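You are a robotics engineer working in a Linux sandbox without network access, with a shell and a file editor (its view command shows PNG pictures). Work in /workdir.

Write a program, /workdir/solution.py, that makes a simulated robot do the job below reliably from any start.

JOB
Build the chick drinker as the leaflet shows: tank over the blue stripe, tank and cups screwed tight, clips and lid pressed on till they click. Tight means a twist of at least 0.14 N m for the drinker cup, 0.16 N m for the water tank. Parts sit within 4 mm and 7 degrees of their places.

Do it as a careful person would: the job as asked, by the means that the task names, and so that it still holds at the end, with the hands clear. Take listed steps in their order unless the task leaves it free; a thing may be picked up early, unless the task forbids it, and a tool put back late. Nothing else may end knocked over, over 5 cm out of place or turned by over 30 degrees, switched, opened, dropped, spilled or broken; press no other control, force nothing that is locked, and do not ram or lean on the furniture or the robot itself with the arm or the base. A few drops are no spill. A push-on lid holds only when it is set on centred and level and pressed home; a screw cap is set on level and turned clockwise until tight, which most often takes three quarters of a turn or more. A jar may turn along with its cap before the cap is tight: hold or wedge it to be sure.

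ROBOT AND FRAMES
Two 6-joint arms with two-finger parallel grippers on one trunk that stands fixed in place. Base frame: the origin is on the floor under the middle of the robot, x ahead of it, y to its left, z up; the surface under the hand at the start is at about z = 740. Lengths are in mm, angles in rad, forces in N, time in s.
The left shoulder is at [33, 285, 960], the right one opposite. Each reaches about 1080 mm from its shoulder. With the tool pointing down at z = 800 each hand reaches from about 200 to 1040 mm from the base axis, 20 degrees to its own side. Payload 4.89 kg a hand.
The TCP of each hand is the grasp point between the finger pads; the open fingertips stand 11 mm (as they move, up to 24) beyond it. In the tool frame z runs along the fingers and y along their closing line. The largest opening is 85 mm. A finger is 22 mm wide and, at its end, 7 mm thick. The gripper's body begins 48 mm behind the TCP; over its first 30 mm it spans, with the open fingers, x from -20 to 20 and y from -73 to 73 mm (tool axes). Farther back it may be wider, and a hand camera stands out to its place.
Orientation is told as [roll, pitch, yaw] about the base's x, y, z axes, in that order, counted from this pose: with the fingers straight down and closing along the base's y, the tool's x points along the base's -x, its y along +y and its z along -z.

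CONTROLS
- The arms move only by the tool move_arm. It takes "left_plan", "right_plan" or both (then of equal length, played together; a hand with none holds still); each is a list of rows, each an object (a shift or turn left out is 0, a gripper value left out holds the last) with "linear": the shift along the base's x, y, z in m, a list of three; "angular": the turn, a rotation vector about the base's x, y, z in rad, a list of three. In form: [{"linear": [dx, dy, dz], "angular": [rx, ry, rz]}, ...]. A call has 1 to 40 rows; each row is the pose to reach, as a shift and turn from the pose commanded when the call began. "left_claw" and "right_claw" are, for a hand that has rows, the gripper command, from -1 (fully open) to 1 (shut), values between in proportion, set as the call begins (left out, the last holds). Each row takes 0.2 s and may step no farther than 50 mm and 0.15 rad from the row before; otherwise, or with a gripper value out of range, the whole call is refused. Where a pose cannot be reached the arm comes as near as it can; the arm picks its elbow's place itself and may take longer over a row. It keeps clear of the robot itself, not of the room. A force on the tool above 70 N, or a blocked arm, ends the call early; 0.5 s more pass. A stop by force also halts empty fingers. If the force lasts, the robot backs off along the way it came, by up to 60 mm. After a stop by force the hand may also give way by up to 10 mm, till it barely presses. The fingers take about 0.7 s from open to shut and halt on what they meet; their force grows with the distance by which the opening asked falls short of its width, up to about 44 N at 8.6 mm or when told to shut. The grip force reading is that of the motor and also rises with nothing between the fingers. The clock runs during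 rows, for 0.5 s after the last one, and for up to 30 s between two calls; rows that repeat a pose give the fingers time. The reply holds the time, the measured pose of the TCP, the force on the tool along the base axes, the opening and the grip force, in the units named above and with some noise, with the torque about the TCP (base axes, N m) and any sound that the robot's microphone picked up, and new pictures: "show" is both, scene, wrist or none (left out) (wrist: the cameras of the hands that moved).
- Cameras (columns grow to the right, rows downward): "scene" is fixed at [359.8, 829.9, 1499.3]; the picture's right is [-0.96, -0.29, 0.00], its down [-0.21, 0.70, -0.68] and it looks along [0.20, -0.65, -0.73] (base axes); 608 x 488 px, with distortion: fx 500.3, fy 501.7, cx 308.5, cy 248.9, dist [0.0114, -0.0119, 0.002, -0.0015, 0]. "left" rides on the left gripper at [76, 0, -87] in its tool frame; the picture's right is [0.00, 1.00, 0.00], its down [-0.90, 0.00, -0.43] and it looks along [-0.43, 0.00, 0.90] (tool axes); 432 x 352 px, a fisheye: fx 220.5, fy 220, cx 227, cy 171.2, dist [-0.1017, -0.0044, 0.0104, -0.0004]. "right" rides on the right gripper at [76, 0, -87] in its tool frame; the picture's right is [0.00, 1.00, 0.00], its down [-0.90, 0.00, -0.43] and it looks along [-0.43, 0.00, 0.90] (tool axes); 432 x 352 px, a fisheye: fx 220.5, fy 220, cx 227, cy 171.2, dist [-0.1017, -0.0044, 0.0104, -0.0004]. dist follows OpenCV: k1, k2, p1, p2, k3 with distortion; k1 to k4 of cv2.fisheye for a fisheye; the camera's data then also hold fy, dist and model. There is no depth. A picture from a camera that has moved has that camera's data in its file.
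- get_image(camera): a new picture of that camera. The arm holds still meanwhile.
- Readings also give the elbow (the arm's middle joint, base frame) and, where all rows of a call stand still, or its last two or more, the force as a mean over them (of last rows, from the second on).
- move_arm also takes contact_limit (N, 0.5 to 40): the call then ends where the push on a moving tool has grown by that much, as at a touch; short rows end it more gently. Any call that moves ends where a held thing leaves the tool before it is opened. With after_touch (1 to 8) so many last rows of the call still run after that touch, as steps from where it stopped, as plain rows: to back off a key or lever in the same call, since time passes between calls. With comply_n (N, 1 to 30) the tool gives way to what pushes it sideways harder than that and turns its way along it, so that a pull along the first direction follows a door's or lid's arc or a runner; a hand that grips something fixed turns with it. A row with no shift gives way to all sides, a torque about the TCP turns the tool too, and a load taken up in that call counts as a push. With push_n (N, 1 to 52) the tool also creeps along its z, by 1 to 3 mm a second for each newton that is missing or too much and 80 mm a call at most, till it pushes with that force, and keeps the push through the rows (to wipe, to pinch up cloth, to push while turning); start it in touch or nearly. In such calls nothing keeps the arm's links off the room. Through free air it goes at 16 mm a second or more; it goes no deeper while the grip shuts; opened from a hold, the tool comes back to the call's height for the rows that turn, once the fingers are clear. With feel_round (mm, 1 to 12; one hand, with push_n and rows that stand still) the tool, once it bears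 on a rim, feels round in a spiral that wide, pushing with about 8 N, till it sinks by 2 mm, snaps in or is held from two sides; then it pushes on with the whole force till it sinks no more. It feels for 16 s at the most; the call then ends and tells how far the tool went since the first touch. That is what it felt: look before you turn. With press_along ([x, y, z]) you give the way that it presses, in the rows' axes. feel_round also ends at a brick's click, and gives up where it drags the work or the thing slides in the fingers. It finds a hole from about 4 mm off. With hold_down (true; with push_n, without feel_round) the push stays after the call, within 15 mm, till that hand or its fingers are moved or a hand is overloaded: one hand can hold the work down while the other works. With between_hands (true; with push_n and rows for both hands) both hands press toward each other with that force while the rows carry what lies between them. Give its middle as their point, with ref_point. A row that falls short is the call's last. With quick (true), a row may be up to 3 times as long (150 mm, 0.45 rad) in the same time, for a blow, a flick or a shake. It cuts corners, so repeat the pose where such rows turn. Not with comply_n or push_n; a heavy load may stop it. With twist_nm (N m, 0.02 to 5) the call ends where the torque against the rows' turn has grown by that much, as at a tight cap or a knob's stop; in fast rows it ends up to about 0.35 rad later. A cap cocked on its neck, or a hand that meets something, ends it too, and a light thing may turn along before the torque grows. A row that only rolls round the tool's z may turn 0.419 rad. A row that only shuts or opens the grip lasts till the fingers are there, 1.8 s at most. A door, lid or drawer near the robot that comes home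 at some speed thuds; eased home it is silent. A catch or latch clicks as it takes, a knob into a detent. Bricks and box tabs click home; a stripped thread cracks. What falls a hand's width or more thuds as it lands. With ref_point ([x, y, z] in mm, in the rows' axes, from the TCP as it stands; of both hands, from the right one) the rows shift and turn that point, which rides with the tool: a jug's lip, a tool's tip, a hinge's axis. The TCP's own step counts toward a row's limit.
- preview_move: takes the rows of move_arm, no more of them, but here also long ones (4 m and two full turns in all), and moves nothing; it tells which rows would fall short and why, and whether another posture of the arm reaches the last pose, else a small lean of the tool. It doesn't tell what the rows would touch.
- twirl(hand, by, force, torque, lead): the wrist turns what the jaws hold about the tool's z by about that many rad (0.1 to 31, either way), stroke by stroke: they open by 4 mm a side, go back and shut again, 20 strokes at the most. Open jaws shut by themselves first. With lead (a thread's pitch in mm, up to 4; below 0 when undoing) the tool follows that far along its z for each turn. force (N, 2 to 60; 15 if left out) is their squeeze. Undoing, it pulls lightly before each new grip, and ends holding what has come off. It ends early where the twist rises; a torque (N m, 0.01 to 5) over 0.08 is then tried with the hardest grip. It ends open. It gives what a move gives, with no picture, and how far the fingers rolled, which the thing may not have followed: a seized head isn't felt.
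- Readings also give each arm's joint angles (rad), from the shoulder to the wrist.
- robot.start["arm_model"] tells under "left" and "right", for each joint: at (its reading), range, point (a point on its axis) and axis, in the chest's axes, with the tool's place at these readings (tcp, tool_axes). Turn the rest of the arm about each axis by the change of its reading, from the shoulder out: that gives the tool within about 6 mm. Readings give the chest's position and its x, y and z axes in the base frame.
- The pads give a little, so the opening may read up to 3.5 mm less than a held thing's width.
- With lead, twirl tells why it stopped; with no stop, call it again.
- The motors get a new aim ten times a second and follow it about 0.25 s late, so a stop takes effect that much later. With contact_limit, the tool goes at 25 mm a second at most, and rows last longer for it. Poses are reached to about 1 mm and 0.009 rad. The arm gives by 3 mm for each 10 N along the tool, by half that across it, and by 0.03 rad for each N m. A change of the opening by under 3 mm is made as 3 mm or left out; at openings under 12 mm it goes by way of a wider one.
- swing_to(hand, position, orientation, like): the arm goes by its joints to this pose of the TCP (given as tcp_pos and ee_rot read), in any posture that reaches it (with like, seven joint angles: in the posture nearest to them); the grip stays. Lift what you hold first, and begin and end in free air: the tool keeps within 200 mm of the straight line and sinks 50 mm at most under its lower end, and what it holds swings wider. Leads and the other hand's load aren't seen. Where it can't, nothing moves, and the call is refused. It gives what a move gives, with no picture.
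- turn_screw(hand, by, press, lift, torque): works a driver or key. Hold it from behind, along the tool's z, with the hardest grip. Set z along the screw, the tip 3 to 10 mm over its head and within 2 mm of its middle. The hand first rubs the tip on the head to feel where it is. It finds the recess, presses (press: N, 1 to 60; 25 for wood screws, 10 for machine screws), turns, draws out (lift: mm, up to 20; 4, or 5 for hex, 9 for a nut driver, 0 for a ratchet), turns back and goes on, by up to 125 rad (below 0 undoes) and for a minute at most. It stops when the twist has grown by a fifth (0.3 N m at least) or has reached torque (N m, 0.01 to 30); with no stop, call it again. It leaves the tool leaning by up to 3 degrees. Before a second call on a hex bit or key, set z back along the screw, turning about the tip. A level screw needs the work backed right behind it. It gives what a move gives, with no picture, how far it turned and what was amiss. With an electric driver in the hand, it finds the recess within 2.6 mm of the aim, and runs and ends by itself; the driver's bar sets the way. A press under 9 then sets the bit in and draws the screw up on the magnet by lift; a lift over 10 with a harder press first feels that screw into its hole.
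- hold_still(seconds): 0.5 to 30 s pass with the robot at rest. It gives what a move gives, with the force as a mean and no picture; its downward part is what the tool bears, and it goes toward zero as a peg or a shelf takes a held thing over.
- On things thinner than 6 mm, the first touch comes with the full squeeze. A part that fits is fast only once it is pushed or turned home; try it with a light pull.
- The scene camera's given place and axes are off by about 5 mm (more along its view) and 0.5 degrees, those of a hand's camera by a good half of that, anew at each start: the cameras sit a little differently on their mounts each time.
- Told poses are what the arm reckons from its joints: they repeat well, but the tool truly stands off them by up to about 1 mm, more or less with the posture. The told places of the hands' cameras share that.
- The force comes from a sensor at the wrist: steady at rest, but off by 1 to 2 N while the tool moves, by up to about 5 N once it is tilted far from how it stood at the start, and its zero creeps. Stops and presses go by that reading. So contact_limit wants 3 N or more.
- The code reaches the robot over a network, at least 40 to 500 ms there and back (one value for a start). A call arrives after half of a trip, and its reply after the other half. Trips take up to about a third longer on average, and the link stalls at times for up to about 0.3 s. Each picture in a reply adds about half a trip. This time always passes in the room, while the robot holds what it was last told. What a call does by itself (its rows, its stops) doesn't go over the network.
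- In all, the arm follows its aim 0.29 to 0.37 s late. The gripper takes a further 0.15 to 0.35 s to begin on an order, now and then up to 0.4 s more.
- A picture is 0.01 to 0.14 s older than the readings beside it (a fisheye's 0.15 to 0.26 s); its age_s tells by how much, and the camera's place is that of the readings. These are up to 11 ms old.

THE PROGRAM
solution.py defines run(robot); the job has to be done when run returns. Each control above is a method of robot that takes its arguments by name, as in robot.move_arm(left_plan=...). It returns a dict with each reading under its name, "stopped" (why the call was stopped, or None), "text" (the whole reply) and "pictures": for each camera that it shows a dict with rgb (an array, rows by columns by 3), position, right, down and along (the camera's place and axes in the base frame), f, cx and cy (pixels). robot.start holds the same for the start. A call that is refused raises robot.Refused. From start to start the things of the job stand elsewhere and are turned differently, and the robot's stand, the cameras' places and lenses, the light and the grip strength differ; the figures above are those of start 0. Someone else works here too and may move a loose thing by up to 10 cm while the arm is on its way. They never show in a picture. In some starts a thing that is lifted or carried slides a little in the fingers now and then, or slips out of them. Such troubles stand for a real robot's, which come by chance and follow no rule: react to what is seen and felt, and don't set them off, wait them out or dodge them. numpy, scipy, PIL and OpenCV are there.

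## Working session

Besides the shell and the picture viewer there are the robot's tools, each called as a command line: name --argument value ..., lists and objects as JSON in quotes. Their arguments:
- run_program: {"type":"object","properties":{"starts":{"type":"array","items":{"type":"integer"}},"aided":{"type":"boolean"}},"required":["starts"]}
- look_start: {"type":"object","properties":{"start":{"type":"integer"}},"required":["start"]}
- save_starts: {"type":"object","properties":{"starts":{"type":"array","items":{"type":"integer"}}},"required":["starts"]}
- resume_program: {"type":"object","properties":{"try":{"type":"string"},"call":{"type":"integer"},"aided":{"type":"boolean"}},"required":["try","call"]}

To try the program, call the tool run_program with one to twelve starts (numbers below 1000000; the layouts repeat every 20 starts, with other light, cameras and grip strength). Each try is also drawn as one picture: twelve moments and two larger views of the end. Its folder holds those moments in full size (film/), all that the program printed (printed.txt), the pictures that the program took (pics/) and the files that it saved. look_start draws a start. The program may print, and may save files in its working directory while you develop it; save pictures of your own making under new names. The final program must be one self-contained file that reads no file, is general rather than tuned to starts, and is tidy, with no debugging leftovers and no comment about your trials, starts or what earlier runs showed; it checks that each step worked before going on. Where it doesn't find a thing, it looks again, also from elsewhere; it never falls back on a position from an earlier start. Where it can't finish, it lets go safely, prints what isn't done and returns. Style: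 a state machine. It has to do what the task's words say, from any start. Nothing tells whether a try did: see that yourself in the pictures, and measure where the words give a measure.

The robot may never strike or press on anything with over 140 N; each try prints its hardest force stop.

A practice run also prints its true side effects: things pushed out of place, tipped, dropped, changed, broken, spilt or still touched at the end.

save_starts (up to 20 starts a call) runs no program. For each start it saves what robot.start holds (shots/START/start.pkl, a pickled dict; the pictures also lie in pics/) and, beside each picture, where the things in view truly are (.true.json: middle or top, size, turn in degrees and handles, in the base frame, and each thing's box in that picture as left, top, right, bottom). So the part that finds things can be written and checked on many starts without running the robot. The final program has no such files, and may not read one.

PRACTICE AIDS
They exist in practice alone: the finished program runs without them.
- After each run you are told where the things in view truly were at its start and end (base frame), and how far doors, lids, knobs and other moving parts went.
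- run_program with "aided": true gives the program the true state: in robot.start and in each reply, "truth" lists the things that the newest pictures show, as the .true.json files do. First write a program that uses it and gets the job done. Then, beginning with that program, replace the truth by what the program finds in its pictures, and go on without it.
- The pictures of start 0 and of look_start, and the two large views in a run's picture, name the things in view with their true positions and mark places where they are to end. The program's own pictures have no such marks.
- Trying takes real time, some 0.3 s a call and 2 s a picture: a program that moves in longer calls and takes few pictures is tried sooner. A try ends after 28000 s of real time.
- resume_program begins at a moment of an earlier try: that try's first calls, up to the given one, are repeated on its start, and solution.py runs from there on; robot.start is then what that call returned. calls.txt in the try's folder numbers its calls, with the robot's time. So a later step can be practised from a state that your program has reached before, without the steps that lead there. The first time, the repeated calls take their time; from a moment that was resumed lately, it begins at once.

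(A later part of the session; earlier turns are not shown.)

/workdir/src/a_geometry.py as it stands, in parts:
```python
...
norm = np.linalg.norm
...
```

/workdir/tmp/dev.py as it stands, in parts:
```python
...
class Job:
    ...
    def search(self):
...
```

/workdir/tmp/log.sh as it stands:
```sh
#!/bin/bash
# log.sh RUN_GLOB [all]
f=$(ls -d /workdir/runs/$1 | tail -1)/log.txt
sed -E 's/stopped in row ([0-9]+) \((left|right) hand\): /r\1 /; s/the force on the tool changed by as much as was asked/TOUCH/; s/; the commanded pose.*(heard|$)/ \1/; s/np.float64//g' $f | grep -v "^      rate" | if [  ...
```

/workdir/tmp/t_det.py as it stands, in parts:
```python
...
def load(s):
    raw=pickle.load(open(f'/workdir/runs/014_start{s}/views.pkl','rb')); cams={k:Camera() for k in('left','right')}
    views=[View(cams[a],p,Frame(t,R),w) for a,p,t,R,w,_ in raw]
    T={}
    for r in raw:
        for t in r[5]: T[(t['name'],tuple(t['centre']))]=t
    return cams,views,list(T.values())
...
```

run_program --starts '[118,119,120,121,122,123,124,125,126,127,128,129]'

```text
start 118: the program ran to its end; ended at 1516 s after 574 calls; force stops 0; side effects: none; picture: runs/042_start118/film.png
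truly, at the start (base frame, mm): square pipe middle [740.0, 172.0, 755.0], turned -92.0 degrees; end plug middle [742.0, 401.0, 752.0], turned -153.0 degrees; end plug middle [991.0, 480.0, 752.0], turned -118.0 degrees; cup float middle [696.0, -129.0, 761.0], turned 4.0 degrees; cup float middle [589.0, -98.0, 761.0], turned -44.0 degrees; cup float middle [757.0, -48.0, 761.0], turned -109.0 degrees; tank strainer middle [952.0, -8.0, 760.0], turned -100.0 degrees; saddle clip middle [797.0, 287.0, 749.0], turned 57.0 degrees; saddle clip middle [674.0, 390.0, 749.0], turned 21.0 degrees; drinker cup middle [660.0, 33.0, 759.0], turned 54.0 degrees; drinker cup middle [878.0, -149.0, 759.0], turned 93.0 degrees; drinker cup middle [860.0, -244.0, 759.0], turned 86.0 degrees; water tank middle [853.0, 20.0, 810.0], turned 68.0 degrees; tank lid middle [876.0, 506.0, 754.0], turned -93.0 degrees
truly, at the end (base frame, mm): square pipe middle [885.0, 229.0, 811.0], turned -90.0 degrees; end plug middle [884.0, 67.0, 807.0], turned -90.0 degrees; end plug middle [885.0, 392.0, 807.0], turned 90.0 degrees; cup float middle [885.0, 189.0, 855.0], turned 33.0 degrees; cup float middle [885.0, 269.0, 855.0], turned -14.0 degrees; cup float middle [884.0, 110.0, 855.0], turned -107.0 degrees; tank strainer middle [885.0, 351.0, 954.0], turned -62.0 degrees; saddle clip middle [885.0, 150.0, 814.0], turned 90.0 degrees; saddle clip middle [885.0, 310.0, 814.0], turned 91.0 degrees; drinker cup middle [884.0, 109.0, 837.0], turned 70.0 degrees; drinker cup middle [885.0, 189.0, 837.0], turned 109.0 degrees; drinker cup middle [885.0, 269.0, 837.0], turned 94.0 degrees; water tank middle [885.0, 351.0, 888.0], turned 115.0 degrees; tank lid middle [885.0, 351.0, 981.0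], turned -123.0 degrees; drinker stand middle [885.0, 230.0, 779.0], turned -90.0 degrees
The drinker is built.

start 119: the program ran to its end; ended at 1436 s after 507 calls; force stops 0; side effects: none; picture: runs/042_start119/film.png
truly, at the start (base frame, mm): square pipe middle [590.0, 271.0, 755.0], turned 110.0 degrees; end plug middle [708.0, 542.0, 752.0], turned -154.0 degrees; end plug middle [506.0, 616.0, 752.0], turned -34.0 degrees; cup float middle [581.0, -105.0, 761.0], turned -25.0 degrees; cup float middle [762.0, -210.0, 761.0], turned -17.0 degrees; cup float middle [443.0, 39.0, 761.0], turned -83.0 degrees; tank strainer middle [812.0, -113.0, 760.0], turned 175.0 degrees; saddle clip middle [555.0, 561.0, 749.0], turned 120.0 degrees; saddle clip middle [706.0, 441.0, 749.0], turned -86.0 degrees; drinker cup middle [745.0, -1.0, 759.0], turned 12.0 degrees; drinker cup middle [667.0, -102.0, 759.0], turned 84.0 degrees; drinker cup middle [865.0, -233.0, 759.0], turned -35.0 degrees; water tank middle [848.0, 120.0, 810.0], turned -85.0 degrees; tank lid middle [635.0, 523.0, 754.0], turned 86.0 degrees; drinker stand middle [735.0, 230.0, 779.0], turned -90.0 degrees
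truly, at the end (base frame, mm): square pipe middle [735.0, 229.0, 811.0], turned -90.0 degrees; end plug middle [735.0, 67.0, 807.0], turned -90.0 degrees; end plug middle [735.0, 392.0, 807.0], turned 90.0 degrees; cup float middle [735.0, 110.0, 855.0], turned -9.0 degrees; cup float middle [735.0, 269.0, 855.0], turned 13.0 degrees; cup float middle [734.0, 189.0, 855.0], turned -68.0 degrees; tank strainer middle [735.0, 351.0, 954.0], turned -155.0 degrees; saddle clip middle [735.0, 150.0, 814.0], turned 90.0 degrees; saddle clip middle [735.0, 310.0, 814.0], turned -90.0 degrees; drinker cup middle [735.0, 109.0, 837.0], turned 12.0 degrees; drinker cup middle [735.0, 189.0, 837.0], turned 115.0 degrees; drinker cup middle [735.0, 269.0, 837.0], turned 10.0 degrees; water tank middle [735.0, 351.0, 888.0], turned -54.0 degrees; tank lid middle [735.0, 351.0, 981.0], turned 70.0 degrees; drinker stand middle [735.0, 230.0, 779.0], turned -90.0 degrees
The drinker is built.

start 120: the program ran to its end; ended at 1690 s after 611 calls; force stops 0; side effects: none; picture: runs/042_start120/film.png
truly, at the start (base frame, mm): square pipe middle [605.0, 118.0, 755.0], turned -102.0 degrees; end plug middle [493.0, 536.0, 752.0], turned -156.0 degrees; end plug middle [850.0, 400.0, 752.0], turned -40.0 degrees; cup float middle [489.0, -236.0, 761.0], turned -19.0 degrees; cup float middle [456.0, -177.0, 761.0], turned 147.0 degrees; cup float middle [512.0, 47.0, 761.0], turned 167.0 degrees; tank strainer middle [774.0, -37.0, 760.0], turned -86.0 degrees; saddle clip middle [566.0, 539.0, 749.0], turned -77.0 degrees; saddle clip middle [506.0, 417.0, 749.0], turned 71.0 degrees; drinker cup middle [895.0, 20.0, 759.0], turned -5.0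 degrees; drinker cup middle [896.0, -166.0, 759.0], turned 116.0 degrees; drinker cup middle [710.0, -173.0, 759.0], turned 72.0 degrees; water tank middle [773.0, -310.0, 810.0], turned 59.0 degrees; tank lid middle [741.0, 440.0, 754.0], turned 132.0 degrees; drinker stand middle [735.0, 180.0, 779.0], turned -90.0 degrees
truly, at the end (base frame, mm): square pipe middle [735.0, 179.0, 811.0], turned -90.0 degrees; end plug middle [736.0, 342.0, 807.0], turned 90.0 degrees; end plug middle [734.0, 17.0, 807.0], turned -90.0 degrees; cup float middle [735.0, 218.0, 855.0], turned 9.0 degrees; cup float middle [735.0, 139.0, 855.0], turned -168.0 degrees; cup float middle [734.0, 60.0, 855.0], turned -176.0 degrees; tank strainer middle [736.0, 301.0, 954.0], turned -79.0 degrees; saddle clip middle [734.0, 100.0, 814.0], turned -91.0 degrees; saddle clip middle [735.0, 260.0, 814.0], turned 90.0 degrees; drinker cup middle [735.0, 219.0, 837.0], turned -35.0 degrees; drinker cup middle [734.0, 139.0, 837.0], turned -169.0 degrees; drinker cup middle [734.0, 59.0, 837.0], turned 101.0 degrees; water tank middle [735.0, 301.0, 888.0], turned 137.0 degrees; tank lid middle [736.0, 301.0, 981.0], turned 177.0 degrees; drinker stand middle [735.0, 180.0, 779.0], turned -90.0 degrees
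The drinker is built.

start 121: the program ran to its end; ended at 1498 s after 516 calls; force stops 0; side effects: none; picture: runs/042_start121/film.png
truly, at the start (base frame, mm): square pipe middle [649.0, 100.0, 755.0], turned -89.0 degrees; end plug middle [535.0, 203.0, 752.0], turned 71.0 degrees; end plug middle [779.0, 428.0, 752.0], turned -23.0 degrees; cup float middle [494.0, -205.0, 761.0], turned 80.0 degrees; cup float middle [846.0, -56.0, 761.0], turned 37.0 degrees; cup float middle [588.0, -56.0, 761.0], turned 94.0 degrees; tank strainer middle [760.0, -127.0, 760.0], turned 107.0 degrees; saddle clip middle [834.0, 375.0, 749.0], turned -12.0 degrees; saddle clip middle [695.0, 508.0, 749.0], turned -103.0 degrees; drinker cup middle [520.0, 89.0, 759.0], turned -37.0 degrees; drinker cup middle [752.0, -276.0, 759.0], turned 145.0 degrees; drinker cup middle [840.0, -208.0, 759.0], turned 88.0 degrees; water tank middle [761.0, -26.0, 810.0], turned 46.0 degrees; tank lid middle [596.0, 374.0, 754.0], turned -142.0 degrees; drinker stand middle [735.0, 180.0, 779.0], turned -90.0 degrees; leaflet middle [1018.0, 186.0, 873.0], turned -97.0 degrees
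truly, at the end (base frame, mm): square pipe middle [735.0, 179.0, 811.0], turned -90.0 degrees; end plug middle [735.0, 17.0, 807.0], turned -90.0 degrees; end plug middle [735.0, 342.0, 807.0], turned 90.0 degrees; cup float middle [734.0, 219.0, 855.0], turned 125.0 degrees; cup float middle [735.0, 59.0, 855.0], turned 53.0 degrees; cup float middle [735.0, 139.0, 855.0], turned 123.0 degrees; tank strainer middle [735.0, 301.0, 954.0], turned 137.0 degrees; saddle clip middle [735.0, 260.0, 814.0], turned -91.0 degrees; saddle clip middle [735.0, 100.0, 814.0], turned -89.0 degrees; drinker cup middle [735.0, 59.0, 837.0], turned -22.0 degrees; drinker cup middle [735.0, 219.0, 837.0], turned 152.0 degrees; drinker cup middle [735.0, 139.0, 837.0], turned 164.0 degrees; water tank middle [735.0, 301.0, 888.0], turned 93.0 degrees; tank lid middle [735.0, 301.0, 981.0], turned -142.0 degrees; drinker stand middle [735.0, 180.0, 779.0], turned -90.0 degrees
The drinker is built.

start 122: the program ran to its end; ended at 1448 s after 514 calls; force stops 0; side effects: none; picture: runs/042_start122/film.png
truly, at the start (base frame, mm): square pipe middle [375.0, 31.0, 755.0], turned -122.0 degrees; end plug middle [652.0, 430.0, 752.0], turned 21.0 degrees; end plug middle [504.0, 489.0, 752.0], turned -143.0 degrees; cup float middle [813.0, 34.0, 761.0], turned 8.0 degrees; cup float middle [567.0, -7.0, 761.0], turned 86.0 degrees; cup float middle [887.0, -235.0, 761.0], turned -104.0 degrees; tank strainer middle [702.0, -338.0, 760.0], turned -5.0 degrees; saddle clip middle [830.0, 317.0, 749.0], turned 110.0 degrees; saddle clip middle [785.0, 183.0, 749.0], turned -119.0 degrees; drinker cup middle [560.0, 198.0, 759.0], turned -24.0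 degrees; drinker cup middle [787.0, -88.0, 759.0], turned -24.0 degrees; drinker cup middle [684.0, -74.0, 759.0], turned 166.0 degrees; water tank middle [550.0, 77.0, 810.0], turned -90.0 degrees; tank lid middle [594.0, 538.0, 754.0], turned -165.0 degrees; drinker stand middle [685.0, 130.0, 779.0], turned -90.0 degrees
truly, at the end (base frame, mm): square pipe middle [685.0, 129.0, 811.0], turned -90.0 degrees; end plug middle [686.0, -33.0, 807.0], turned -90.0 degrees; end plug middle [684.0, 292.0, 807.0], turned 90.0 degrees; cup float middle [686.0, 90.0, 855.0], turned 22.0 degrees; cup float middle [686.0, 10.0, 855.0], turned 86.0 degrees; cup float middle [686.0, 169.0, 855.0], turned -74.0 degrees; tank strainer middle [685.0, 251.0, 954.0], turned 75.0 degrees; saddle clip middle [685.0, 50.0, 814.0], turned 90.0 degrees; saddle clip middle [685.0, 210.0, 814.0], turned -91.0 degrees; drinker cup middle [685.0, 89.0, 837.0], turned -23.0 degrees; drinker cup middle [685.0, 169.0, 837.0], turned -2.0 degrees; drinker cup middle [685.0, 9.0, 837.0], turned -178.0 degrees; water tank middle [685.0, 251.0, 888.0], turned -56.0 degrees; tank lid middle [685.0, 251.0, 981.0], turned 165.0 degrees; drinker stand middle [685.0, 130.0, 779.0], turned -90.0 degrees
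The drinker is built.

start 123: the program ran to its end; ended at 1667 s after 634 calls; force stops 0; side effects: none; picture: runs/042_start123/film.png
truly, at the start (base frame, mm): square pipe middle [628.0, 328.0, 755.0], turned -97.0 degrees; end plug middle [491.0, 459.0, 752.0], turned 96.0 degrees; end plug middle [635.0, 540.0, 752.0], turned -120.0 degrees; cup float middle [703.0, -102.0, 761.0], turned 175.0 degrees; cup float middle [885.0, 19.0, 761.0], turned 137.0 degrees; cup float middle [901.0, -180.0, 761.0], turned 172.0 degrees; tank strainer middle [582.0, 75.0, 760.0], turned -58.0 degrees; saddle clip middle [542.0, 296.0, 749.0], turned 94.0 degrees; saddle clip middle [698.0, 643.0, 749.0], turned -9.0 degrees; drinker cup middle [677.0, -34.0, 759.0], turned -141.0 degrees; drinker cup middle [771.0, -155.0, 759.0], turned -141.0 degrees; drinker cup middle [739.0, -277.0, 759.0], turned -178.0 degrees; water tank middle [787.0, -72.0, 810.0], turned 103.0 degrees; tank lid middle [754.0, 492.0, 754.0], turned 170.0 degrees; drinker stand middle [735.0, 230.0, 779.0], turned -90.0 degrees
truly, at the end (base frame, mm): square pipe middle [735.0, 229.0, 811.0], turned -90.0 degrees; end plug middle [734.0, 67.0, 807.0], turned -90.0 degrees; end plug middle [735.0, 392.0, 807.0], turned 90.0 degrees; cup float middle [735.0, 190.0, 855.0], turned -154.0 degrees; cup float middle [735.0, 110.0, 855.0], turned 137.0 degrees; cup float middle [735.0, 269.0, 855.0], turned 157.0 degrees; tank strainer middle [735.0, 351.0, 954.0], turned -29.0 degrees; saddle clip middle [735.0, 310.0, 814.0], turned 90.0 degrees; saddle clip middle [735.0, 150.0, 814.0], turned -90.0 degrees; drinker cup middle [734.0, 109.0, 837.0], turned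 -109.0 degrees; drinker cup middle [735.0, 189.0, 837.0], turned -123.0 degrees; drinker cup middle [735.0, 269.0, 837.0], turned -165.0 degrees; water tank middle [735.0, 351.0, 888.0], turned -164.0 degrees; tank lid middle [735.0, 351.0, 981.0], turned 170.0 degrees; drinker stand middle [735.0, 230.0, 779.0], turned -90.0 degrees
align: the clip has left the fingers
align: the plug has left the fingers
grasp: the plug has left the fingers
The drinker is built.

start 124: the program ran to its end; ended at 1606 s after 572 calls; force stops 0; side effects: none; picture: runs/042_start124/film.png
truly, at the start (base frame, mm): square pipe middle [557.0, 224.0, 755.0], turned -174.0 degrees; end plug middle [898.0, 472.0, 752.0], turned -60.0 degrees; end plug middle [603.0, 505.0, 752.0], turned 122.0 degrees; cup float middle [614.0, 14.0, 761.0], turned -129.0 degrees; cup float middle [719.0, 93.0, 761.0], turned 68.0 degrees; cup float middle [866.0, -23.0, 761.0], turned -78.0 degrees; tank strainer middle [942.0, 153.0, 760.0], turned 10.0 degrees; saddle clip middle [747.0, 142.0, 749.0], turned 102.0 degrees; saddle clip middle [977.0, 352.0, 749.0], turned -95.0 degrees; drinker cup middle [722.0, 5.0, 759.0], turned 101.0 degrees; drinker cup middle [746.0, -269.0, 759.0], turned -154.0 degrees; drinker cup middle [953.0, -287.0, 759.0], turned 52.0 degrees; water tank middle [905.0, -153.0, 810.0], turned 52.0 degrees; tank lid middle [705.0, 387.0, 754.0], turned -28.0 degrees; drinker stand middle [835.0, 230.0, 779.0], turned -90.0 degrees
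truly, at the end (base frame, mm): square pipe middle [835.0, 229.0, 811.0], turned -90.0 degrees; end plug middle [834.0, 67.0, 807.0], turned -90.0 degrees; end plug middle [836.0, 392.0, 807.0], turned 90.0 degrees; cup float middle [836.0, 269.0, 855.0], turned -144.0 degrees; cup float middle [835.0, 109.0, 855.0], turned 82.0 degrees; cup float middle [835.0, 189.0, 855.0], turned -64.0 degrees; tank strainer middle [835.0, 351.0, 954.0], turned 100.0 degrees; saddle clip middle [835.0, 150.0, 814.0], turned 90.0 degrees; saddle clip middle [835.0, 310.0, 814.0], turned -90.0 degrees; drinker cup middle [834.0, 109.0, 837.0], turned 116.0 degrees; drinker cup middle [835.0, 189.0, 837.0], turned -153.0 degrees; drinker cup middle [835.0, 269.0, 837.0], turned 53.0 degrees; water tank middle [836.0, 351.0, 888.0], turned 93.0 degrees; tank lid middle [835.0, 351.0, 981.0], turned -13.0 degrees; drinker stand middle [835.0, 230.0, 779.0], turned -90.0 degrees
The drinker is built.

start 125: the program ran to its end; ended at 1463 s after 548 calls; force stops 0; side effects: none; picture: runs/042_start125/film.png
truly, at the start (base frame, mm): square pipe middle [445.0, 59.0, 755.0], turned 107.0 degrees; end plug middle [469.0, 385.0, 752.0], turned -147.0 degrees; end plug middle [537.0, 297.0, 752.0], turned 81.0 degrees; cup float middle [585.0, -109.0, 761.0], turned -55.0 degrees; cup float middle [670.0, 24.0, 761.0], turned -73.0 degrees; cup float middle [666.0, -213.0, 761.0], turned 36.0 degrees; tank strainer middle [812.0, -95.0, 760.0], turned 24.0 degrees; saddle clip middle [580.0, 470.0, 749.0], turned -24.0 degrees; saddle clip middle [591.0, 385.0, 749.0], turned -44.0 degrees; drinker cup middle [490.0, -239.0, 759.0], turned 133.0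 degrees; drinker cup middle [590.0, 192.0, 759.0], turned 86.0 degrees; water tank middle [703.0, -53.0, 810.0], turned 158.0 degrees; tank lid middle [715.0, 523.0, 754.0], turned 159.0 degrees; drinker stand middle [685.0, 230.0, 779.0], turned -90.0 degrees
truly, at the end (base frame, mm): square pipe middle [685.0, 229.0, 811.0], turned -90.0 degrees; end plug middle [684.0, 392.0, 807.0], turned 90.0 degrees; end plug middle [685.0, 67.0, 807.0], turned -90.0 degrees; cup float middle [685.0, 190.0, 855.0], turned -25.0 degrees; cup float middle [685.0, 110.0, 855.0], turned -73.0 degrees; cup float middle [684.0, 269.0, 855.0], turned 50.0 degrees; tank strainer middle [685.0, 351.0, 954.0], turned 84.0 degrees; saddle clip middle [685.0, 150.0, 814.0], turned -89.0 degrees; saddle clip middle [685.0, 310.0, 814.0], turned -90.0 degrees; drinker cup middle [685.0, 269.0, 837.0], turned 2.0 degrees; drinker cup middle [685.0, 189.0, 837.0], turned 178.0 degrees; drinker cup middle [685.0, 109.0, 837.0], turned 72.0 degrees; water tank middle [685.0, 351.0, 888.0], turned -131.0 degrees; tank lid middle [685.0, 351.0, 981.0], turned 143.0 degrees; drinker stand middle [685.0, 230.0, 779.0], turned -90.0 degrees; leaflet middle [918.0, 188.0, 873.0], turned -89.0 degrees
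align: the tank has left the fingers
The drinker is built.

start 126: the program ran to its end; ended at 1566 s after 590 calls; force stops 0; side effects: none; picture: runs/042_start126/film.png
truly, at the start (base frame, mm): square pipe middle [442.0, 389.0, 755.0], turned -90.0 degrees; end plug middle [688.0, 470.0, 752.0], turned 150.0 degrees; end plug middle [516.0, 458.0, 752.0], turned 19.0 degrees; cup float middle [725.0, -193.0, 761.0], turned -55.0 degrees; cup float middle [533.0, -85.0, 761.0], turned -122.0 degrees; cup float middle [536.0, 160.0, 761.0], turned -179.0 degrees; tank strainer middle [710.0, 34.0, 760.0], turned 37.0 degrees; saddle clip middle [770.0, 296.0, 749.0], turned 26.0 degrees; saddle clip middle [568.0, 546.0, 749.0], turned 127.0 degrees; drinker cup middle [718.0, -77.0, 759.0], turned 161.0 degrees; drinker cup middle [612.0, -223.0, 759.0], turned -3.0 degrees; drinker cup middle [797.0, 216.0, 759.0], turned 28.0 degrees; water tank middle [606.0, 79.0, 810.0], turned -16.0 degrees; tank lid middle [844.0, 439.0, 754.0], turned -131.0 degrees; drinker stand middle [685.0, 280.0, 779.0], turned -90.0 degrees
truly, at the end (base frame, mm): square pipe middle [681.0, 282.0, 811.0], turned -92.0 degrees; end plug middle [686.0, 444.0, 807.0], turned 88.0 degrees; end plug middle [677.0, 119.0, 807.0], turned -92.0 degrees; cup float middle [682.0, 321.0, 855.0], turned -56.0 degrees; cup float middle [680.0, 242.0, 855.0], turned -94.0 degrees; cup float middle [678.0, 162.0, 855.0], turned 180.0 degrees; tank strainer middle [685.0, 403.0, 954.0], turned 126.0 degrees; saddle clip middle [683.0, 362.0, 814.0], turned 89.0 degrees; saddle clip middle [679.0, 202.0, 814.0], turned 88.0 degrees; drinker cup middle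 [678.0, 162.0, 837.0], turned 176.0 degrees; drinker cup middle [680.0, 242.0, 837.0], turned 40.0 degrees; drinker cup middle [682.0, 322.0, 837.0], turned -3.0 degrees; water tank middle [685.0, 404.0, 888.0], turned 78.0 degrees; tank lid middle [685.0, 403.0, 981.0], turned -133.0 degrees; drinker stand middle [681.0, 282.0, 779.0], turned -91.0 degrees
grasp: the jaws did not shut on the clip
grasp: the cup has left the fingers
The drinker is built.

start 127: the program ran to its end; ended at 1968 s after 769 calls; force stops 0; side effects: none; picture: runs/042_start127/film.png
truly, at the start (base frame, mm): square pipe middle [704.0, 64.0, 755.0], turned -86.0 degrees; end plug middle [966.0, 192.0, 752.0], turned 137.0 degrees; end plug middle [690.0, 381.0, 752.0], turned 119.0 degrees; cup float middle [589.0, 69.0, 761.0], turned -67.0 degrees; cup float middle [855.0, -400.0, 761.0], turned -169.0 degrees; cup float middle [627.0, -396.0, 761.0], turned 76.0 degrees; tank strainer middle [790.0, -195.0, 760.0], turned 157.0 degrees; saddle clip middle [961.0, 62.0, 749.0], turned -28.0 degrees; saddle clip middle [781.0, 363.0, 749.0], turned 161.0 degrees; drinker cup middle [876.0, -267.0, 759.0], turned 146.0 degrees; drinker cup middle [891.0, -161.0, 759.0], turned -116.0 degrees; drinker cup middle [639.0, -216.0, 759.0], turned 108.0 degrees; water tank middle [1027.0, -277.0, 810.0], turned -143.0 degrees; tank lid middle [868.0, 348.0, 754.0], turned 116.0 degrees; drinker stand middle [835.0, 80.0, 779.0], turned -90.0 degrees
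truly, at the end (base frame, mm): square pipe middle [835.0, 79.0, 811.0], turned -90.0 degrees; end plug middle [835.0, -83.0, 807.0], turned -90.0 degrees; end plug middle [836.0, 242.0, 807.0], turned 90.0 degrees; cup float middle [835.0, -40.0, 855.0], turned -52.0 degrees; cup float middle [835.0, 40.0, 855.0], turned -78.0 degrees; cup float middle [836.0, 119.0, 855.0], turned 126.0 degrees; tank strainer middle [835.0, 201.0, 954.0], turned 178.0 degrees; saddle clip middle [835.0, 0.0, 814.0], turned -90.0 degrees; saddle clip middle [835.0, 160.0, 814.0], turned 89.0 degrees; drinker cup middle [835.0, 119.0, 837.0], turned -144.0 degrees; drinker cup middle [834.0, -41.0, 837.0], turned -116.0 degrees; drinker cup middle [835.0, 39.0, 837.0], turned 138.0 degrees; water tank middle [835.0, 201.0, 888.0], turned -129.0 degrees; tank lid middle [835.0, 201.0, 981.0], turned 160.0 degrees; drinker stand middle [835.0, 80.0, 779.0], turned -90.0 degrees
align: the plug has left the fingers
align: the cup has left the fingers
align: the float has left the fingers
align: the tank has left the fingers
tend: the stand is not where it was
The drinker is built.

start 128: the program ran to its end; ended at 1684 s after 651 calls; force stops 0; side effects: none; picture: runs/042_start128/film.png
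truly, at the start (base frame, mm): square pipe middle [536.0, 145.0, 755.0], turned -68.0 degrees; end plug middle [880.0, 326.0, 752.0], turned -141.0 degrees; end plug middle [490.0, 343.0, 752.0], turned 6.0 degrees; cup float middle [703.0, -226.0, 761.0], turned 35.0 degrees; cup float middle [816.0, -268.0, 761.0], turned 30.0 degrees; cup float middle [445.0, -265.0, 761.0], turned -6.0 degrees; tank strainer middle [688.0, -326.0, 760.0], turned -159.0 degrees; saddle clip middle [889.0, 250.0, 749.0], turned 87.0 degrees; saddle clip middle [653.0, 421.0, 749.0], turned -158.0 degrees; drinker cup middle [676.0, -133.0, 759.0], turned 173.0 degrees; drinker cup middle [840.0, -197.0, 759.0], turned -51.0 degrees; drinker cup middle [604.0, -246.0, 759.0], turned 27.0 degrees; water tank middle [833.0, -87.0, 810.0], turned -172.0 degrees; tank lid middle [717.0, 338.0, 754.0], turned -2.0 degrees; drinker stand middle [735.0, 80.0, 779.0], turned -90.0 degrees
truly, at the end (base frame, mm): square pipe middle [736.0, 79.0, 811.0], turned -90.0 degrees; end plug middle [735.0, -84.0, 807.0], turned -90.0 degrees; end plug middle [737.0, 241.0, 807.0], turned 90.0 degrees; cup float middle [736.0, -41.0, 855.0], turned 95.0 degrees; cup float middle [737.0, 39.0, 855.0], turned 59.0 degrees; cup float middle [737.0, 118.0, 855.0], turned 12.0 degrees; tank strainer middle [737.0, 200.0, 954.0], turned -111.0 degrees; saddle clip middle [737.0, 159.0, 814.0], turned 89.0 degrees; saddle clip middle [736.0, -1.0, 814.0], turned 90.0 degrees; drinker cup middle [736.0, -41.0, 837.0], turned -143.0 degrees; drinker cup middle [736.0, 39.0, 837.0], turned -21.0 degrees; drinker cup middle [737.0, 119.0, 837.0], turned 57.0 degrees; water tank middle [737.0, 201.0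, 888.0], turned -92.0 degrees; tank lid middle [737.0, 200.0, 981.0], turned 11.0 degrees; drinker stand middle [737.0, 79.0, 779.0], turned -91.0 degrees
align: the float has left the fingers
The drinker is built.

start 129: the program ran to its end; ended at 1794 s after 639 calls; force stops 0; side effects: none; picture: runs/042_start129/film.png
truly, at the start (base frame, mm): square pipe middle [601.0, 21.0, 755.0], turned 16.0 degrees; end plug middle [592.0, 170.0, 752.0], turned -37.0 degrees; end plug middle [605.0, 339.0, 752.0], turned -27.0 degrees; cup float middle [670.0, 125.0, 761.0], turned -112.0 degrees; cup float middle [816.0, -221.0, 761.0], turned 77.0 degrees; cup float middle [785.0, -164.0, 761.0], turned -89.0 degrees; tank strainer middle [833.0, -300.0, 760.0], turned -102.0 degrees; saddle clip middle [723.0, 212.0, 749.0], turned -145.0 degrees; saddle clip middle [925.0, 172.0, 749.0], turned 74.0 degrees; drinker cup middle [963.0, 99.0, 759.0], turned -73.0 degrees; drinker cup middle [715.0, -388.0, 759.0], turned 23.0 degrees; drinker cup middle [978.0, -316.0, 759.0], turned -179.0 degrees; water tank middle [698.0, -188.0, 810.0], turned -110.0 degrees; tank lid middle [984.0, 304.0, 754.0], turned 144.0 degrees; drinker stand middle [835.0, 80.0, 779.0], turned -90.0 degrees
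truly, at the end (base frame, mm): square pipe middle [833.0, 78.0, 811.0], turned -89.0 degrees; end plug middle [835.0, -84.0, 807.0], turned -89.0 degrees; end plug middle [830.0, 241.0, 807.0], turned 91.0 degrees; cup float middle [834.0, 38.0, 855.0], turned -142.0 degrees; cup float middle [832.0, 118.0, 855.0], turned 123.0 degrees; cup float middle [835.0, -41.0, 855.0], turned -103.0 degrees; tank strainer middle [831.0, 200.0, 954.0], turned -31.0 degrees; saddle clip middle [832.0, 159.0, 814.0], turned -89.0 degrees; saddle clip middle [834.0, -1.0, 814.0], turned 91.0 degrees; drinker cup middle [833.0, 38.0, 837.0], turned -132.0 degrees; drinker cup middle [835.0, -42.0, 837.0], turned 69.0 degrees; drinker cup middle [832.0, 118.0, 837.0], turned -154.0 degrees; water tank middle [831.0, 200.0, 888.0], turned -61.0 degrees; tank lid middle [831.0, 200.0, 981.0], turned 115.0 degrees; drinker stand middle [833.0, 79.0, 779.0], turned -89.0 degrees
grasp: the fingers met something on the way to the cup
The drinker is built.
```

```bash
cd /workdir; ls runs/042_start126; head -c 1500 runs/042_start126/calls.txt; echo; grep -c twirl runs/042_start1*/calls.txt; grep twirl runs/042_start126/calls.txt | cut -c1-400
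```

```text
calls.txt
film
film.png
pics
printed.txt
solution.py
1 1.6 s move_arm
2 2.5 s move_arm
3 4.7 s move_arm
4 6.0 s move_arm
5 8.0 s move_arm
6 8.1 s get_image
7 10.3 s move_arm
8 10.5 s get_image
9 14.7 s move_arm
10 14.9 s get_image
11 19.5 s move_arm
12 19.6 s get_image
13 21.9 s move_arm
14 22.0 s get_image
15 25.7 s move_arm
16 27.0 s move_arm
17 27.9 s move_arm
18 29.7 s move_arm
19 29.8 s get_image
20 32.1 s move_arm
21 32.2 s get_image
22 36.4 s move_arm
23 36.5 s get_image
24 41.2 s move_arm
25 41.3 s get_image
26 43.6 s move_arm
27 43.7 s get_image
28 77.7 s move_arm
29 79.8 s move_arm
30 79.9 s get_image
31 84.4 s move_arm
32 84.5 s get_image
33 88.9 s move_arm
34 89.0 s get_image
35 90.7 s move_arm
36 95.0 s move_arm
37 99.2 s move_arm
38 101.3 s move_arm
39 101.4 s get_image
40 105.9 s move_arm
41 106.0 s get_image
42 110.4 s move_arm
43 110.5 s get_image
44 117.6 s move_arm
45 121.8 s move_arm
46 125.0 s move_arm
47 127.2 s move_arm
48 127.3 s get_image
49 129.2 s move_arm
50 130.3 s move_arm
51 132.9 s move_arm
52 134.2 s move_arm
53 135.9 s move_arm
54 137.8 s move_arm
55 141.0 s move_arm
56 142.7 s move_arm
57 142.8 s get_image
58 146.7 s move_arm
59 147.8 s move_arm
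60 151.4 s move_arm
61 152.5 s move_arm
62 154.4 s move_arm
63 154.5 s get_image
64 160.9 s move_arm
65 161.9 s move_arm
66 163.2 s move_arm
67 164.9 s move_arm
68 165.1 s get_image
69 169.0 s move_arm
70 170.6 s move_arm
71 170.7 s get_image
72 172.3 s move_arm
73 173.5 s move_arm
74 176.0 s move_arm
75 177.6 s move_arm
76 179.3 s move_arm
77 180.9 s 
runs/042_start118/calls.txt:8
runs/042_start119/calls.txt:7
runs/042_start120/calls.txt:6
runs/042_start121/calls.txt:6
runs/042_start122/calls.txt:7
runs/042_start123/calls.txt:8
runs/042_start124/calls.txt:8
runs/042_start125/calls.txt:8
runs/042_start126/calls.txt:7
runs/042_start127/calls.txt:6
runs/042_start128/calls.txt:6
runs/042_start129/calls.txt:7
265 629.1 s twirl
307 785.3 s twirl
308 812.5 s twirl
380 1024.7 s twirl
381 1051.9 s twirl
493 1340.5 s twirl
494 1364.9 s twirl
```

View /workdir/runs/042_start126/film.png

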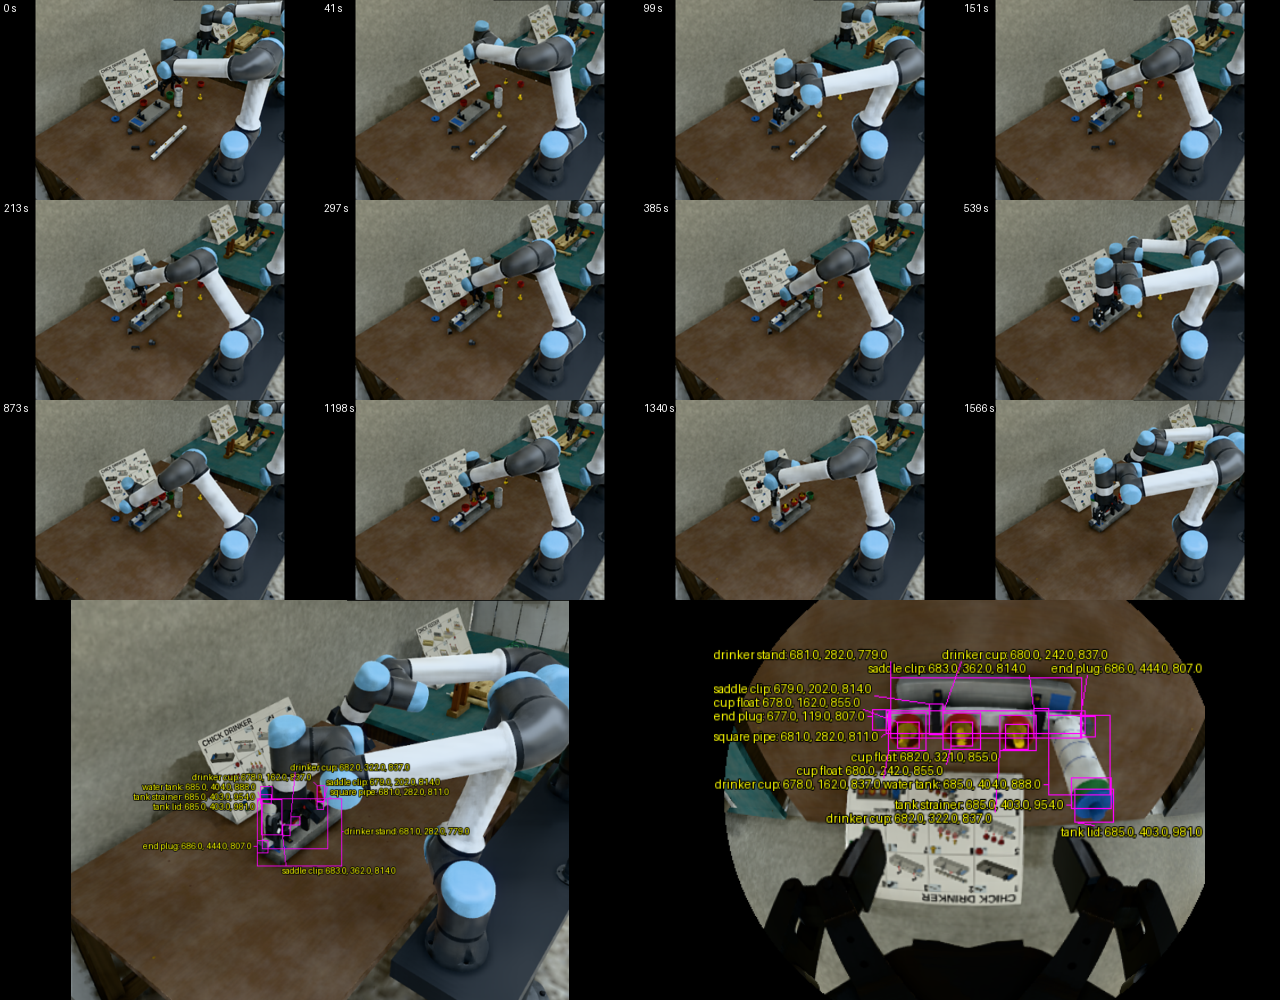

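View /workdir/runs/042_start127/film.png

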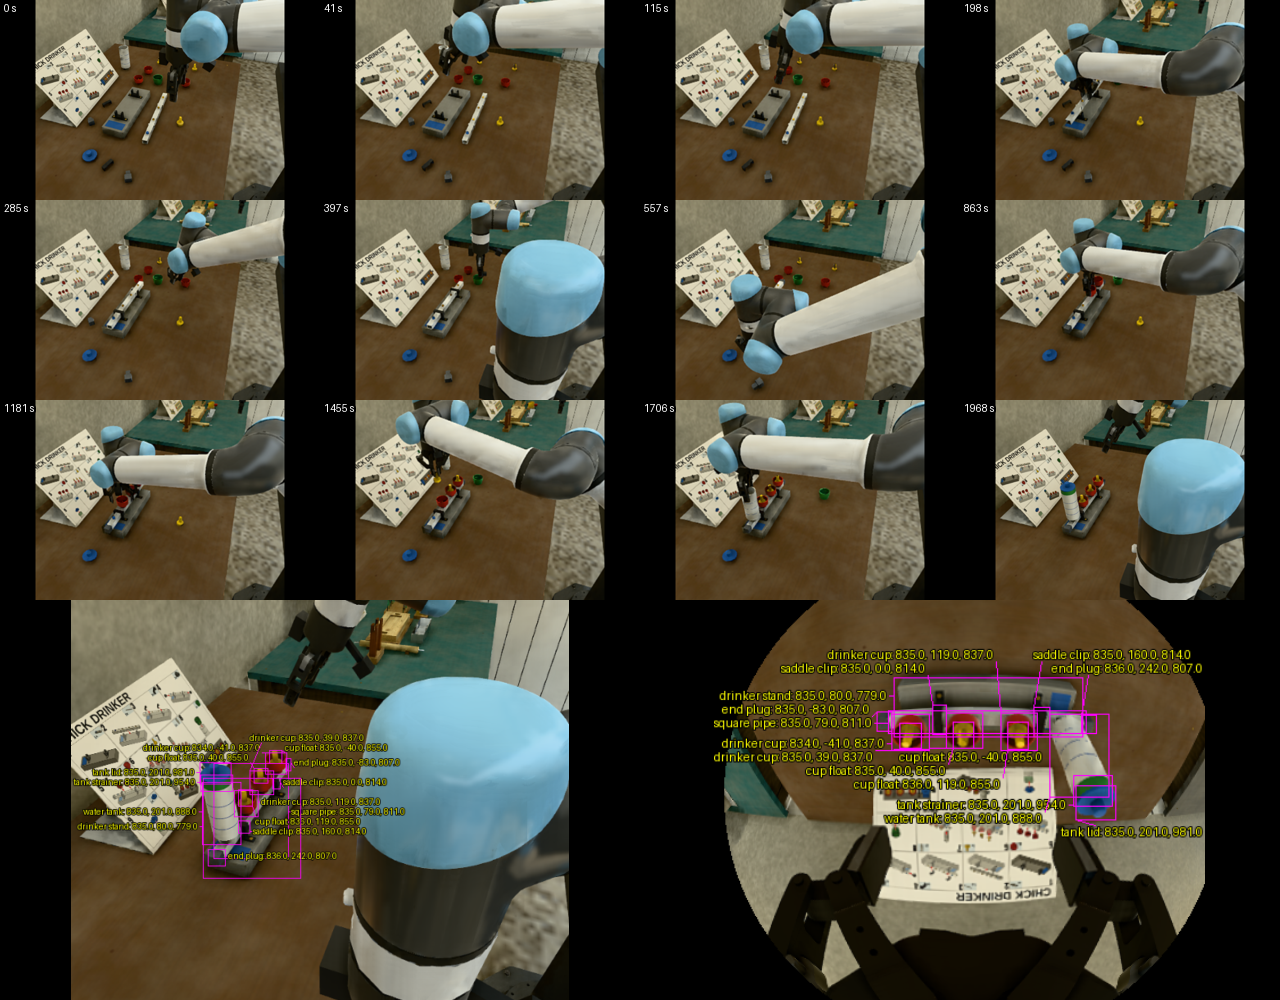

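```bash
cd /workdir && for s in 111 112 116; do echo == $s; tmp/log.sh 041_start$s | grep -E "^(INSERT|SCREW|PRESS|TEND|SHOVE|INJECT)|truth stand" | awk '/truth stand/{ match($0,/<[0-9. -]+ y[-0-9.]+/); p=substr($0,RSTART+1,RLENGTH-1); match($0,/off \[[^]]*\]/); o=substr($0,RSTART,RLENGTH); print "    ", p, o, $(NF-2); next} {print $1,$2}' | grep -v INJECT | head -70; done
```

```text
== 111
     729.5 179.5 740.0 y-1.584 off [-1.49 -0.49  0.  ] -91.0
INSERT pipe
     729.5 179.6 740.0 y-1.585 off [-1.51 -0.38  0.  ] -91.0
INSERT pipe
     729.8 179.3 740.0 y-1.586 off [-1.23 -0.68  0.  ] -91.0
INSERT clip
PRESS clip
     729.9 179.6 740.0 y-1.587 off [-1.13 -0.42  0.  ] -91.0
INSERT clip
PRESS clip
     730.1 179.2 740.0 y-1.586 off [-0.88 -0.77  0.  ] -91.0
INSERT plug
     729.6 179.4 740.0 y-1.587 off [-1.39 -0.57  0.  ] -91.0
INSERT plug
     729.7 180.7 740.0 y-1.585 off [-1.25  0.74  0.  ] -91.0
INSERT cup
SCREW cup
TEND plug
     728.9 181.8 740.0 y-1.580 off [-2.05  1.84  0.  ] -91.0
TEND plug
     731.5 178.7 740.0 y-1.567 off [ 0.55 -1.3   0.  ] -91.0
     729.7 179.2 740.0 y-1.586 off [-1.33 -0.78  0.  ] -91.0
INSERT cup
SCREW cup
TEND plug
     729.9 179.9 740.0 y-1.581 off [-1.07 -0.05  0.  ] -91.0
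TEND plug
     731.3 179.8 740.0 y-1.569 off [ 0.31 -0.16  0.  ] -91.0
     729.7 179.2 740.0 y-1.585 off [-1.28 -0.84  0.  ] -91.0
INSERT cup
SCREW cup
TEND plug
     728.7 179.6 740.0 y-1.574 off [-2.25 -0.44 -0.  ] -91.0
TEND plug
     730.6 179.2 740.0 y-1.574 off [-0.45 -0.81 -0.  ] -91.0
     730.0 180.2 740.0 y-1.583 off [-1.02  0.23 -0.  ] -91.0
INSERT float
     729.5 179.5 740.0 y-1.584 off [-1.48 -0.53 -0.  ] -91.0
INSERT float
     729.9 179.2 740.0 y-1.584 off [-1.1  -0.82 -0.  ] -91.0
INSERT float
     729.7 179.2 740.0 y-1.584 off [-1.32 -0.75 -0.  ] -91.0
INSERT tank
SCREW tank
TEND plug
     731.1 179.5 740.0 y-1.595 off [ 0.08 -0.49 -0.  ] -91.0
TEND plug
     728.8 179.3 740.0 y-1.592 off [-2.22 -0.72 -0.  ] -91.0
     729.7 179.8 740.0 y-1.589 off [-1.29 -0.18 -0.  ] -91.0
INSERT strainer
     729.1 179.5 740.0 y-1.586 off [-1.89 -0.47 -0.  ] -91.0
INSERT lid
     729.1 179.4 740.0 y-1.586 off [-1.87 -0.62 -0.  ] -91.0
INSERT lid
PRESS lid
TEND plug
     729.7 179.6 740.0 y-1.584 off [-1.26 -0.38 -0.  ] -91.0
TEND plug
     729.2 179.4 740.0 y-1.588 off [-1.75 -0.58 -0.  ] -91.0
== 112
     832.4 229.4 740.0 y-1.582 off [ 1.39 -0.62  0.  ] -91.0
INSERT pipe
     832.0 229.2 740.0 y-1.583 off [ 1.02 -0.8   0.  ] -91.0
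INSERT clip
PRESS clip
     832.3 229.6 740.0 y-1.583 off [ 1.32 -0.44  0.  ] -91.0
INSERT clip
PRESS clip
     832.8 229.9 740.0 y-1.585 off [ 1.79 -0.09  0.  ] -91.0
INSERT plug
     831.8 229.1 740.0 y-1.581 off [ 0.82 -0.91  0.  ] -91.0
INSERT plug
     832.1 229.2 740.0 y-1.587 off [ 1.06 -0.78  0.  ] -91.0
INSERT cup
SCREW cup
TEND plug
     833.1 229.3 740.0 y-1.594 off [ 2.12 -0.72  0.  ] -91.0
TEND plug
     833.2 229.4 740.0 y-1.569 off [ 2.21 -0.57  0.  ] -91.0
     832.1 229.1 740.0 y-1.584 off [ 1.08 -0.94  0.  ] -91.0
INSERT cup
SCREW cup
TEND plug
     831.9 230.4 740.0 y-1.576 off [0.89 0.42 0.  ] -91.0
TEND plug
     832.8 229.0 740.0 y-1.577 off [ 1.8  -1.01  0.  ] -91.0
     832.2 228.9 740.0 y-1.585 off [ 1.2  -1.08  0.  ] -91.0
INSERT cup
SCREW cup
TEND plug
     832.6 230.3 740.0 y-1.583 off [1.6  0.31 0.  ] -91.0
TEND plug
     833.3 229.1 740.0 y-1.575 off [ 2.35 -0.87  0.  ] -91.0
     832.7 229.9 740.0 y-1.583 off [ 1.7  -0.07 -0.  ] -91.0
INSERT float
     832.6 229.8 740.0 y-1.585 off [ 1.65 -0.18 -0.  ] -91.0
INSERT float
     832.8 229.7 740.0 y-1.584 off [ 1.78 -0.28 -0.  ] -91.0
INSERT float
     832.0 229.4 740.0 y-1.586 off [ 0.98 -0.59 -0.  ] -91.0
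INSERT tank
SCREW tank
TEND plug
     831.3 229.9 740.0 y-1.578 off [ 0.28 -0.11 -0.  ] -91.0
TEND plug
     831.9 228.7 740.0 y-1.587 off [ 0.88 -1.32 -0.  ] -91.0
     832.0 229.8 740.0 y-1.586 off [ 0.98 -0.17 -0.  ] -91.0
INSERT strainer
SHOVE lid
SHOVE lid
== 116
     680.7 130.8 740.0 y-1.584 off [0.66 0.82 0.  ] -91.0
INSERT pipe
     680.2 130.8 740.0 y-1.585 off [0.16 0.84 0.  ] -91.0
INSERT clip
PRESS clip
     680.5 131.0 740.0 y-1.585 off [0.48 0.97 0.  ] -91.0
INSERT clip
PRESS clip
     681.2 130.8 740.0 y-1.587 off [1.21 0.84 0.  ] -91.0
INSERT plug
     680.3 130.9 740.0 y-1.586 off [0.29 0.86 0.  ] -91.0
INSERT plug
     679.8 128.7 740.0 y-1.588 off [-0.22 -1.3   0.  ] -91.0
INSERT cup
     680.0 129.0 740.0 y-1.586 off [ 0.02 -1.    0.  ] -91.0
INSERT cup
     680.3 129.5 740.0 y-1.584 off [ 0.28 -0.54  0.  ] -91.0
INSERT cup
     680.0 129.8 740.0 y-1.585 off [-0.01 -0.25  0.  ] -91.0
INSERT cup
SCREW cup
TEND plug
     681.1 130.6 740.0 y-1.587 off [1.13 0.56 0.  ] -91.0
TEND plug
     681.4 130.1 740.0 y-1.576 off [1.41 0.08 0.  ] -91.0
     680.4 128.2 740.0 y-1.581 off [ 0.35 -1.77  0.  ] -91.0
INSERT cup
SCREW cup
TEND plug
     680.8 128.5 740.0 y-1.580 off [ 0.77 -1.46  0.  ] -91.0
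TEND plug
     682.7 130.5 740.0 y-1.565 off [2.73 0.54 0.  ] -91.0
TEND plug
     682.3 129.8 740.0 y-1.568 off [ 2.34 -0.16  0.  ] -91.0
     680.3 128.7 740.0 y-1.581 off [ 0.34 -1.28  0.  ] -91.0
INSERT cup
SCREW cup
TEND plug
     680.0 129.5 740.0 y-1.577 off [ 0.03 -0.48  0.  ] -91.0
TEND plug
     681.1 130.1 740.0 y-1.577 off [1.11 0.14 0.  ] -91.0
SHOVE float
SHOVE float
SHOVE float
     680.1 128.0 740.0 y-1.581 off [ 0.15 -2.03  0.  ] -91.0
INSERT float
     679.6 129.4 740.0 y-1.582 off [-0.36 -0.56  0.  ] -91.0
INSERT float
     680.2 130.1 740.0 y-1.586 off [0.21 0.15 0.  ] -91.0
INSERT float
     679.9 129.4 740.0 y-1.584 off [-0.06 -0.61  0.  ] -91.0
INSERT float
     680.0 130.2 740.0 y-1.586 off [-0.03  0.18  0.  ] -91.0
INSERT tank
SCREW tank
TEND plug
     680.3 129.3 740.0 y-1.570 off [ 0.35 -0.67  0.  ] -91.0
TEND plug
     680.4 130.2 740.0 y-1.582 off [0.41 0.23 0.  ] -91.0
     680.4 128.5 740.0 y-1.582 off [ 0.36 -1.47  0.  ] -91.0
INSERT strainer
     679.3 129.1 740.0 y-1.584 off [-0.69 -0.89  0.  ] -91.0
INSERT lid
PRESS lid
TEND plug
     680.3 128.7 740.0 y-1.571 off [ 0.29 -1.26  0.  ] -91.0
TEND plug
     680.6 130.1 740.0 y-1.580 off [0.63 0.05 0.  ] -91.0
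```

```bash
cd /workdir && cat > tmp/measure042.py <<'E'
import numpy as np
# end truth of run 042: stand (x,y,yaw), then name:(x,y,z)
R={
118:((885,230,-90),'pipe 885 229 811;plug 884 67 807;plug 885 392 807;float 885 189 855;float 885 269 855;float 884 110 855;strainer 885 351 954;clip 885 150 814;clip 885 310 814;cup 884 109 837;cup 885 189 837;cup 885 269 837;tank 885 351 888;lid 885 351 981'),
126:((681,282,-91.3),'pipe 681 282 811;plug 686 444 807;plug 677 119 807;float 682 321 855;float 680 242 855;float 678 162 855;strainer 685 403 954;clip 683 362 814;clip 679 202 814;cup 678 162 837;cup 680 242 837;cup 682 322 837;tank 685 404 888;lid 685 403 981'),
128:((737,79,-90.5),'pipe 736 79 811;plug 735 -84 807;plug 737 241 807;float 736 -41 855;float 737 39 855;float 737 118 855;strainer 737 200 954;clip 737 159 814;clip 736 -1 814;cup 736 -41 837;cup 736 39 837;cup 737 119 837;tank 737 201 888;lid 737 200 981'),
129:((833,79,-89),'pipe 833 78 811;plug 835 -84 807;plug 830 241 807;float 834 38 855;float 832 118 855;float 835 -41 855;strainer 831 200 954;clip 832 159 814;clip 834 -1 814;cup 833 38 837;cup 835 -42 837;cup 832 118 837;tank 831 200 888;lid 831 200 981'),
}
P=dict(pipe=([0],811),plug=([-162,162],807),float=([-120,-40,40],855),cup=([-120,-40,40],837),clip=([-80,80],814),tank=([122],888),strainer=([122],954),lid=([122],981))
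for s,((x,y,a),t) in R.items():
    a=np.radians(a+90); u=np.array([-np.sin(a),np.cos(a),0]); w=0
    for e in t.split(';'):
        n,*p=e.split(); p=np.array(p,float)
        w=max(w,min(np.linalg.norm(p-((x,y,P[n][1])+d*u)) for d in P[n][0]))
    print(s,'worst mm',round(w,1))
E
python tmp/measure042.py
```

```text
118 worst mm 1.4
126 worst mm 1.6
128 worst mm 1.5
129 worst mm 1.3
```

```bash
cd /workdir && cat > tmp/standtrace.py <<'E'
import glob,pickle,re,sys
for run in sys.argv[1:]:
    fs=sorted(glob.glob('/workdir/runs/%s/s[0-9]*.pkl'%run),key=lambda f:int(re.search(r'/s(\d+)_',f)[1]))
    last=None; print(run)
    for f in fs:
        d=pickle.load(open(f,'rb'))
        for g in d['truth']:
            if g['name'].endswith('stand'):
                v=(g['centre'][:2],g['yaw'])
                if v!=last: print('   ',f.split('/')[-1],v)
                last=v
E
python tmp/standtrace.py 041_start111 041_start112 041_start116 041_start110 041_start113; for s in 11 12 16; do python - <<E
import json,glob
for f in glob.glob('/workdir/shots/$s/**/*scene*.true.json',recursive=True)[:1]:
    d=json.load(open(f)); d=d if isinstance(d,list) else d.get('things',d)
    print($s,[ (g['centre'],g['yaw']) for g in d if g['name'].endswith('stand')])
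E
done
```

```text
041_start111
    s078_pick_pipe.pkl ([735.0, 180.0], -90.0)
    s126_down_pipe.pkl ([731.0, 180.0], -91.0)
041_start112
    s048_pick_pipe.pkl ([835.0, 230.0], -90.0)
    s086_down_pipe.pkl ([831.0, 230.0], -91.0)
041_start116
    s052_pick_pipe.pkl ([685.0, 130.0], -90.0)
    s094_down_pipe.pkl ([680.0, 130.0], -91.0)
041_start110
    s048_pick_pipe.pkl ([735.0, 180.0], -90.0)
041_start113
    s048_pick_pipe.pkl ([785.0, 230.0], -90.0)
11 [([735.0, 180.0, 779.0], -90.0)]
12 [([835.0, 230.0, 779.0], -90.0)]
16 [([685.0, 130.0, 779.0], -90.0)]
```

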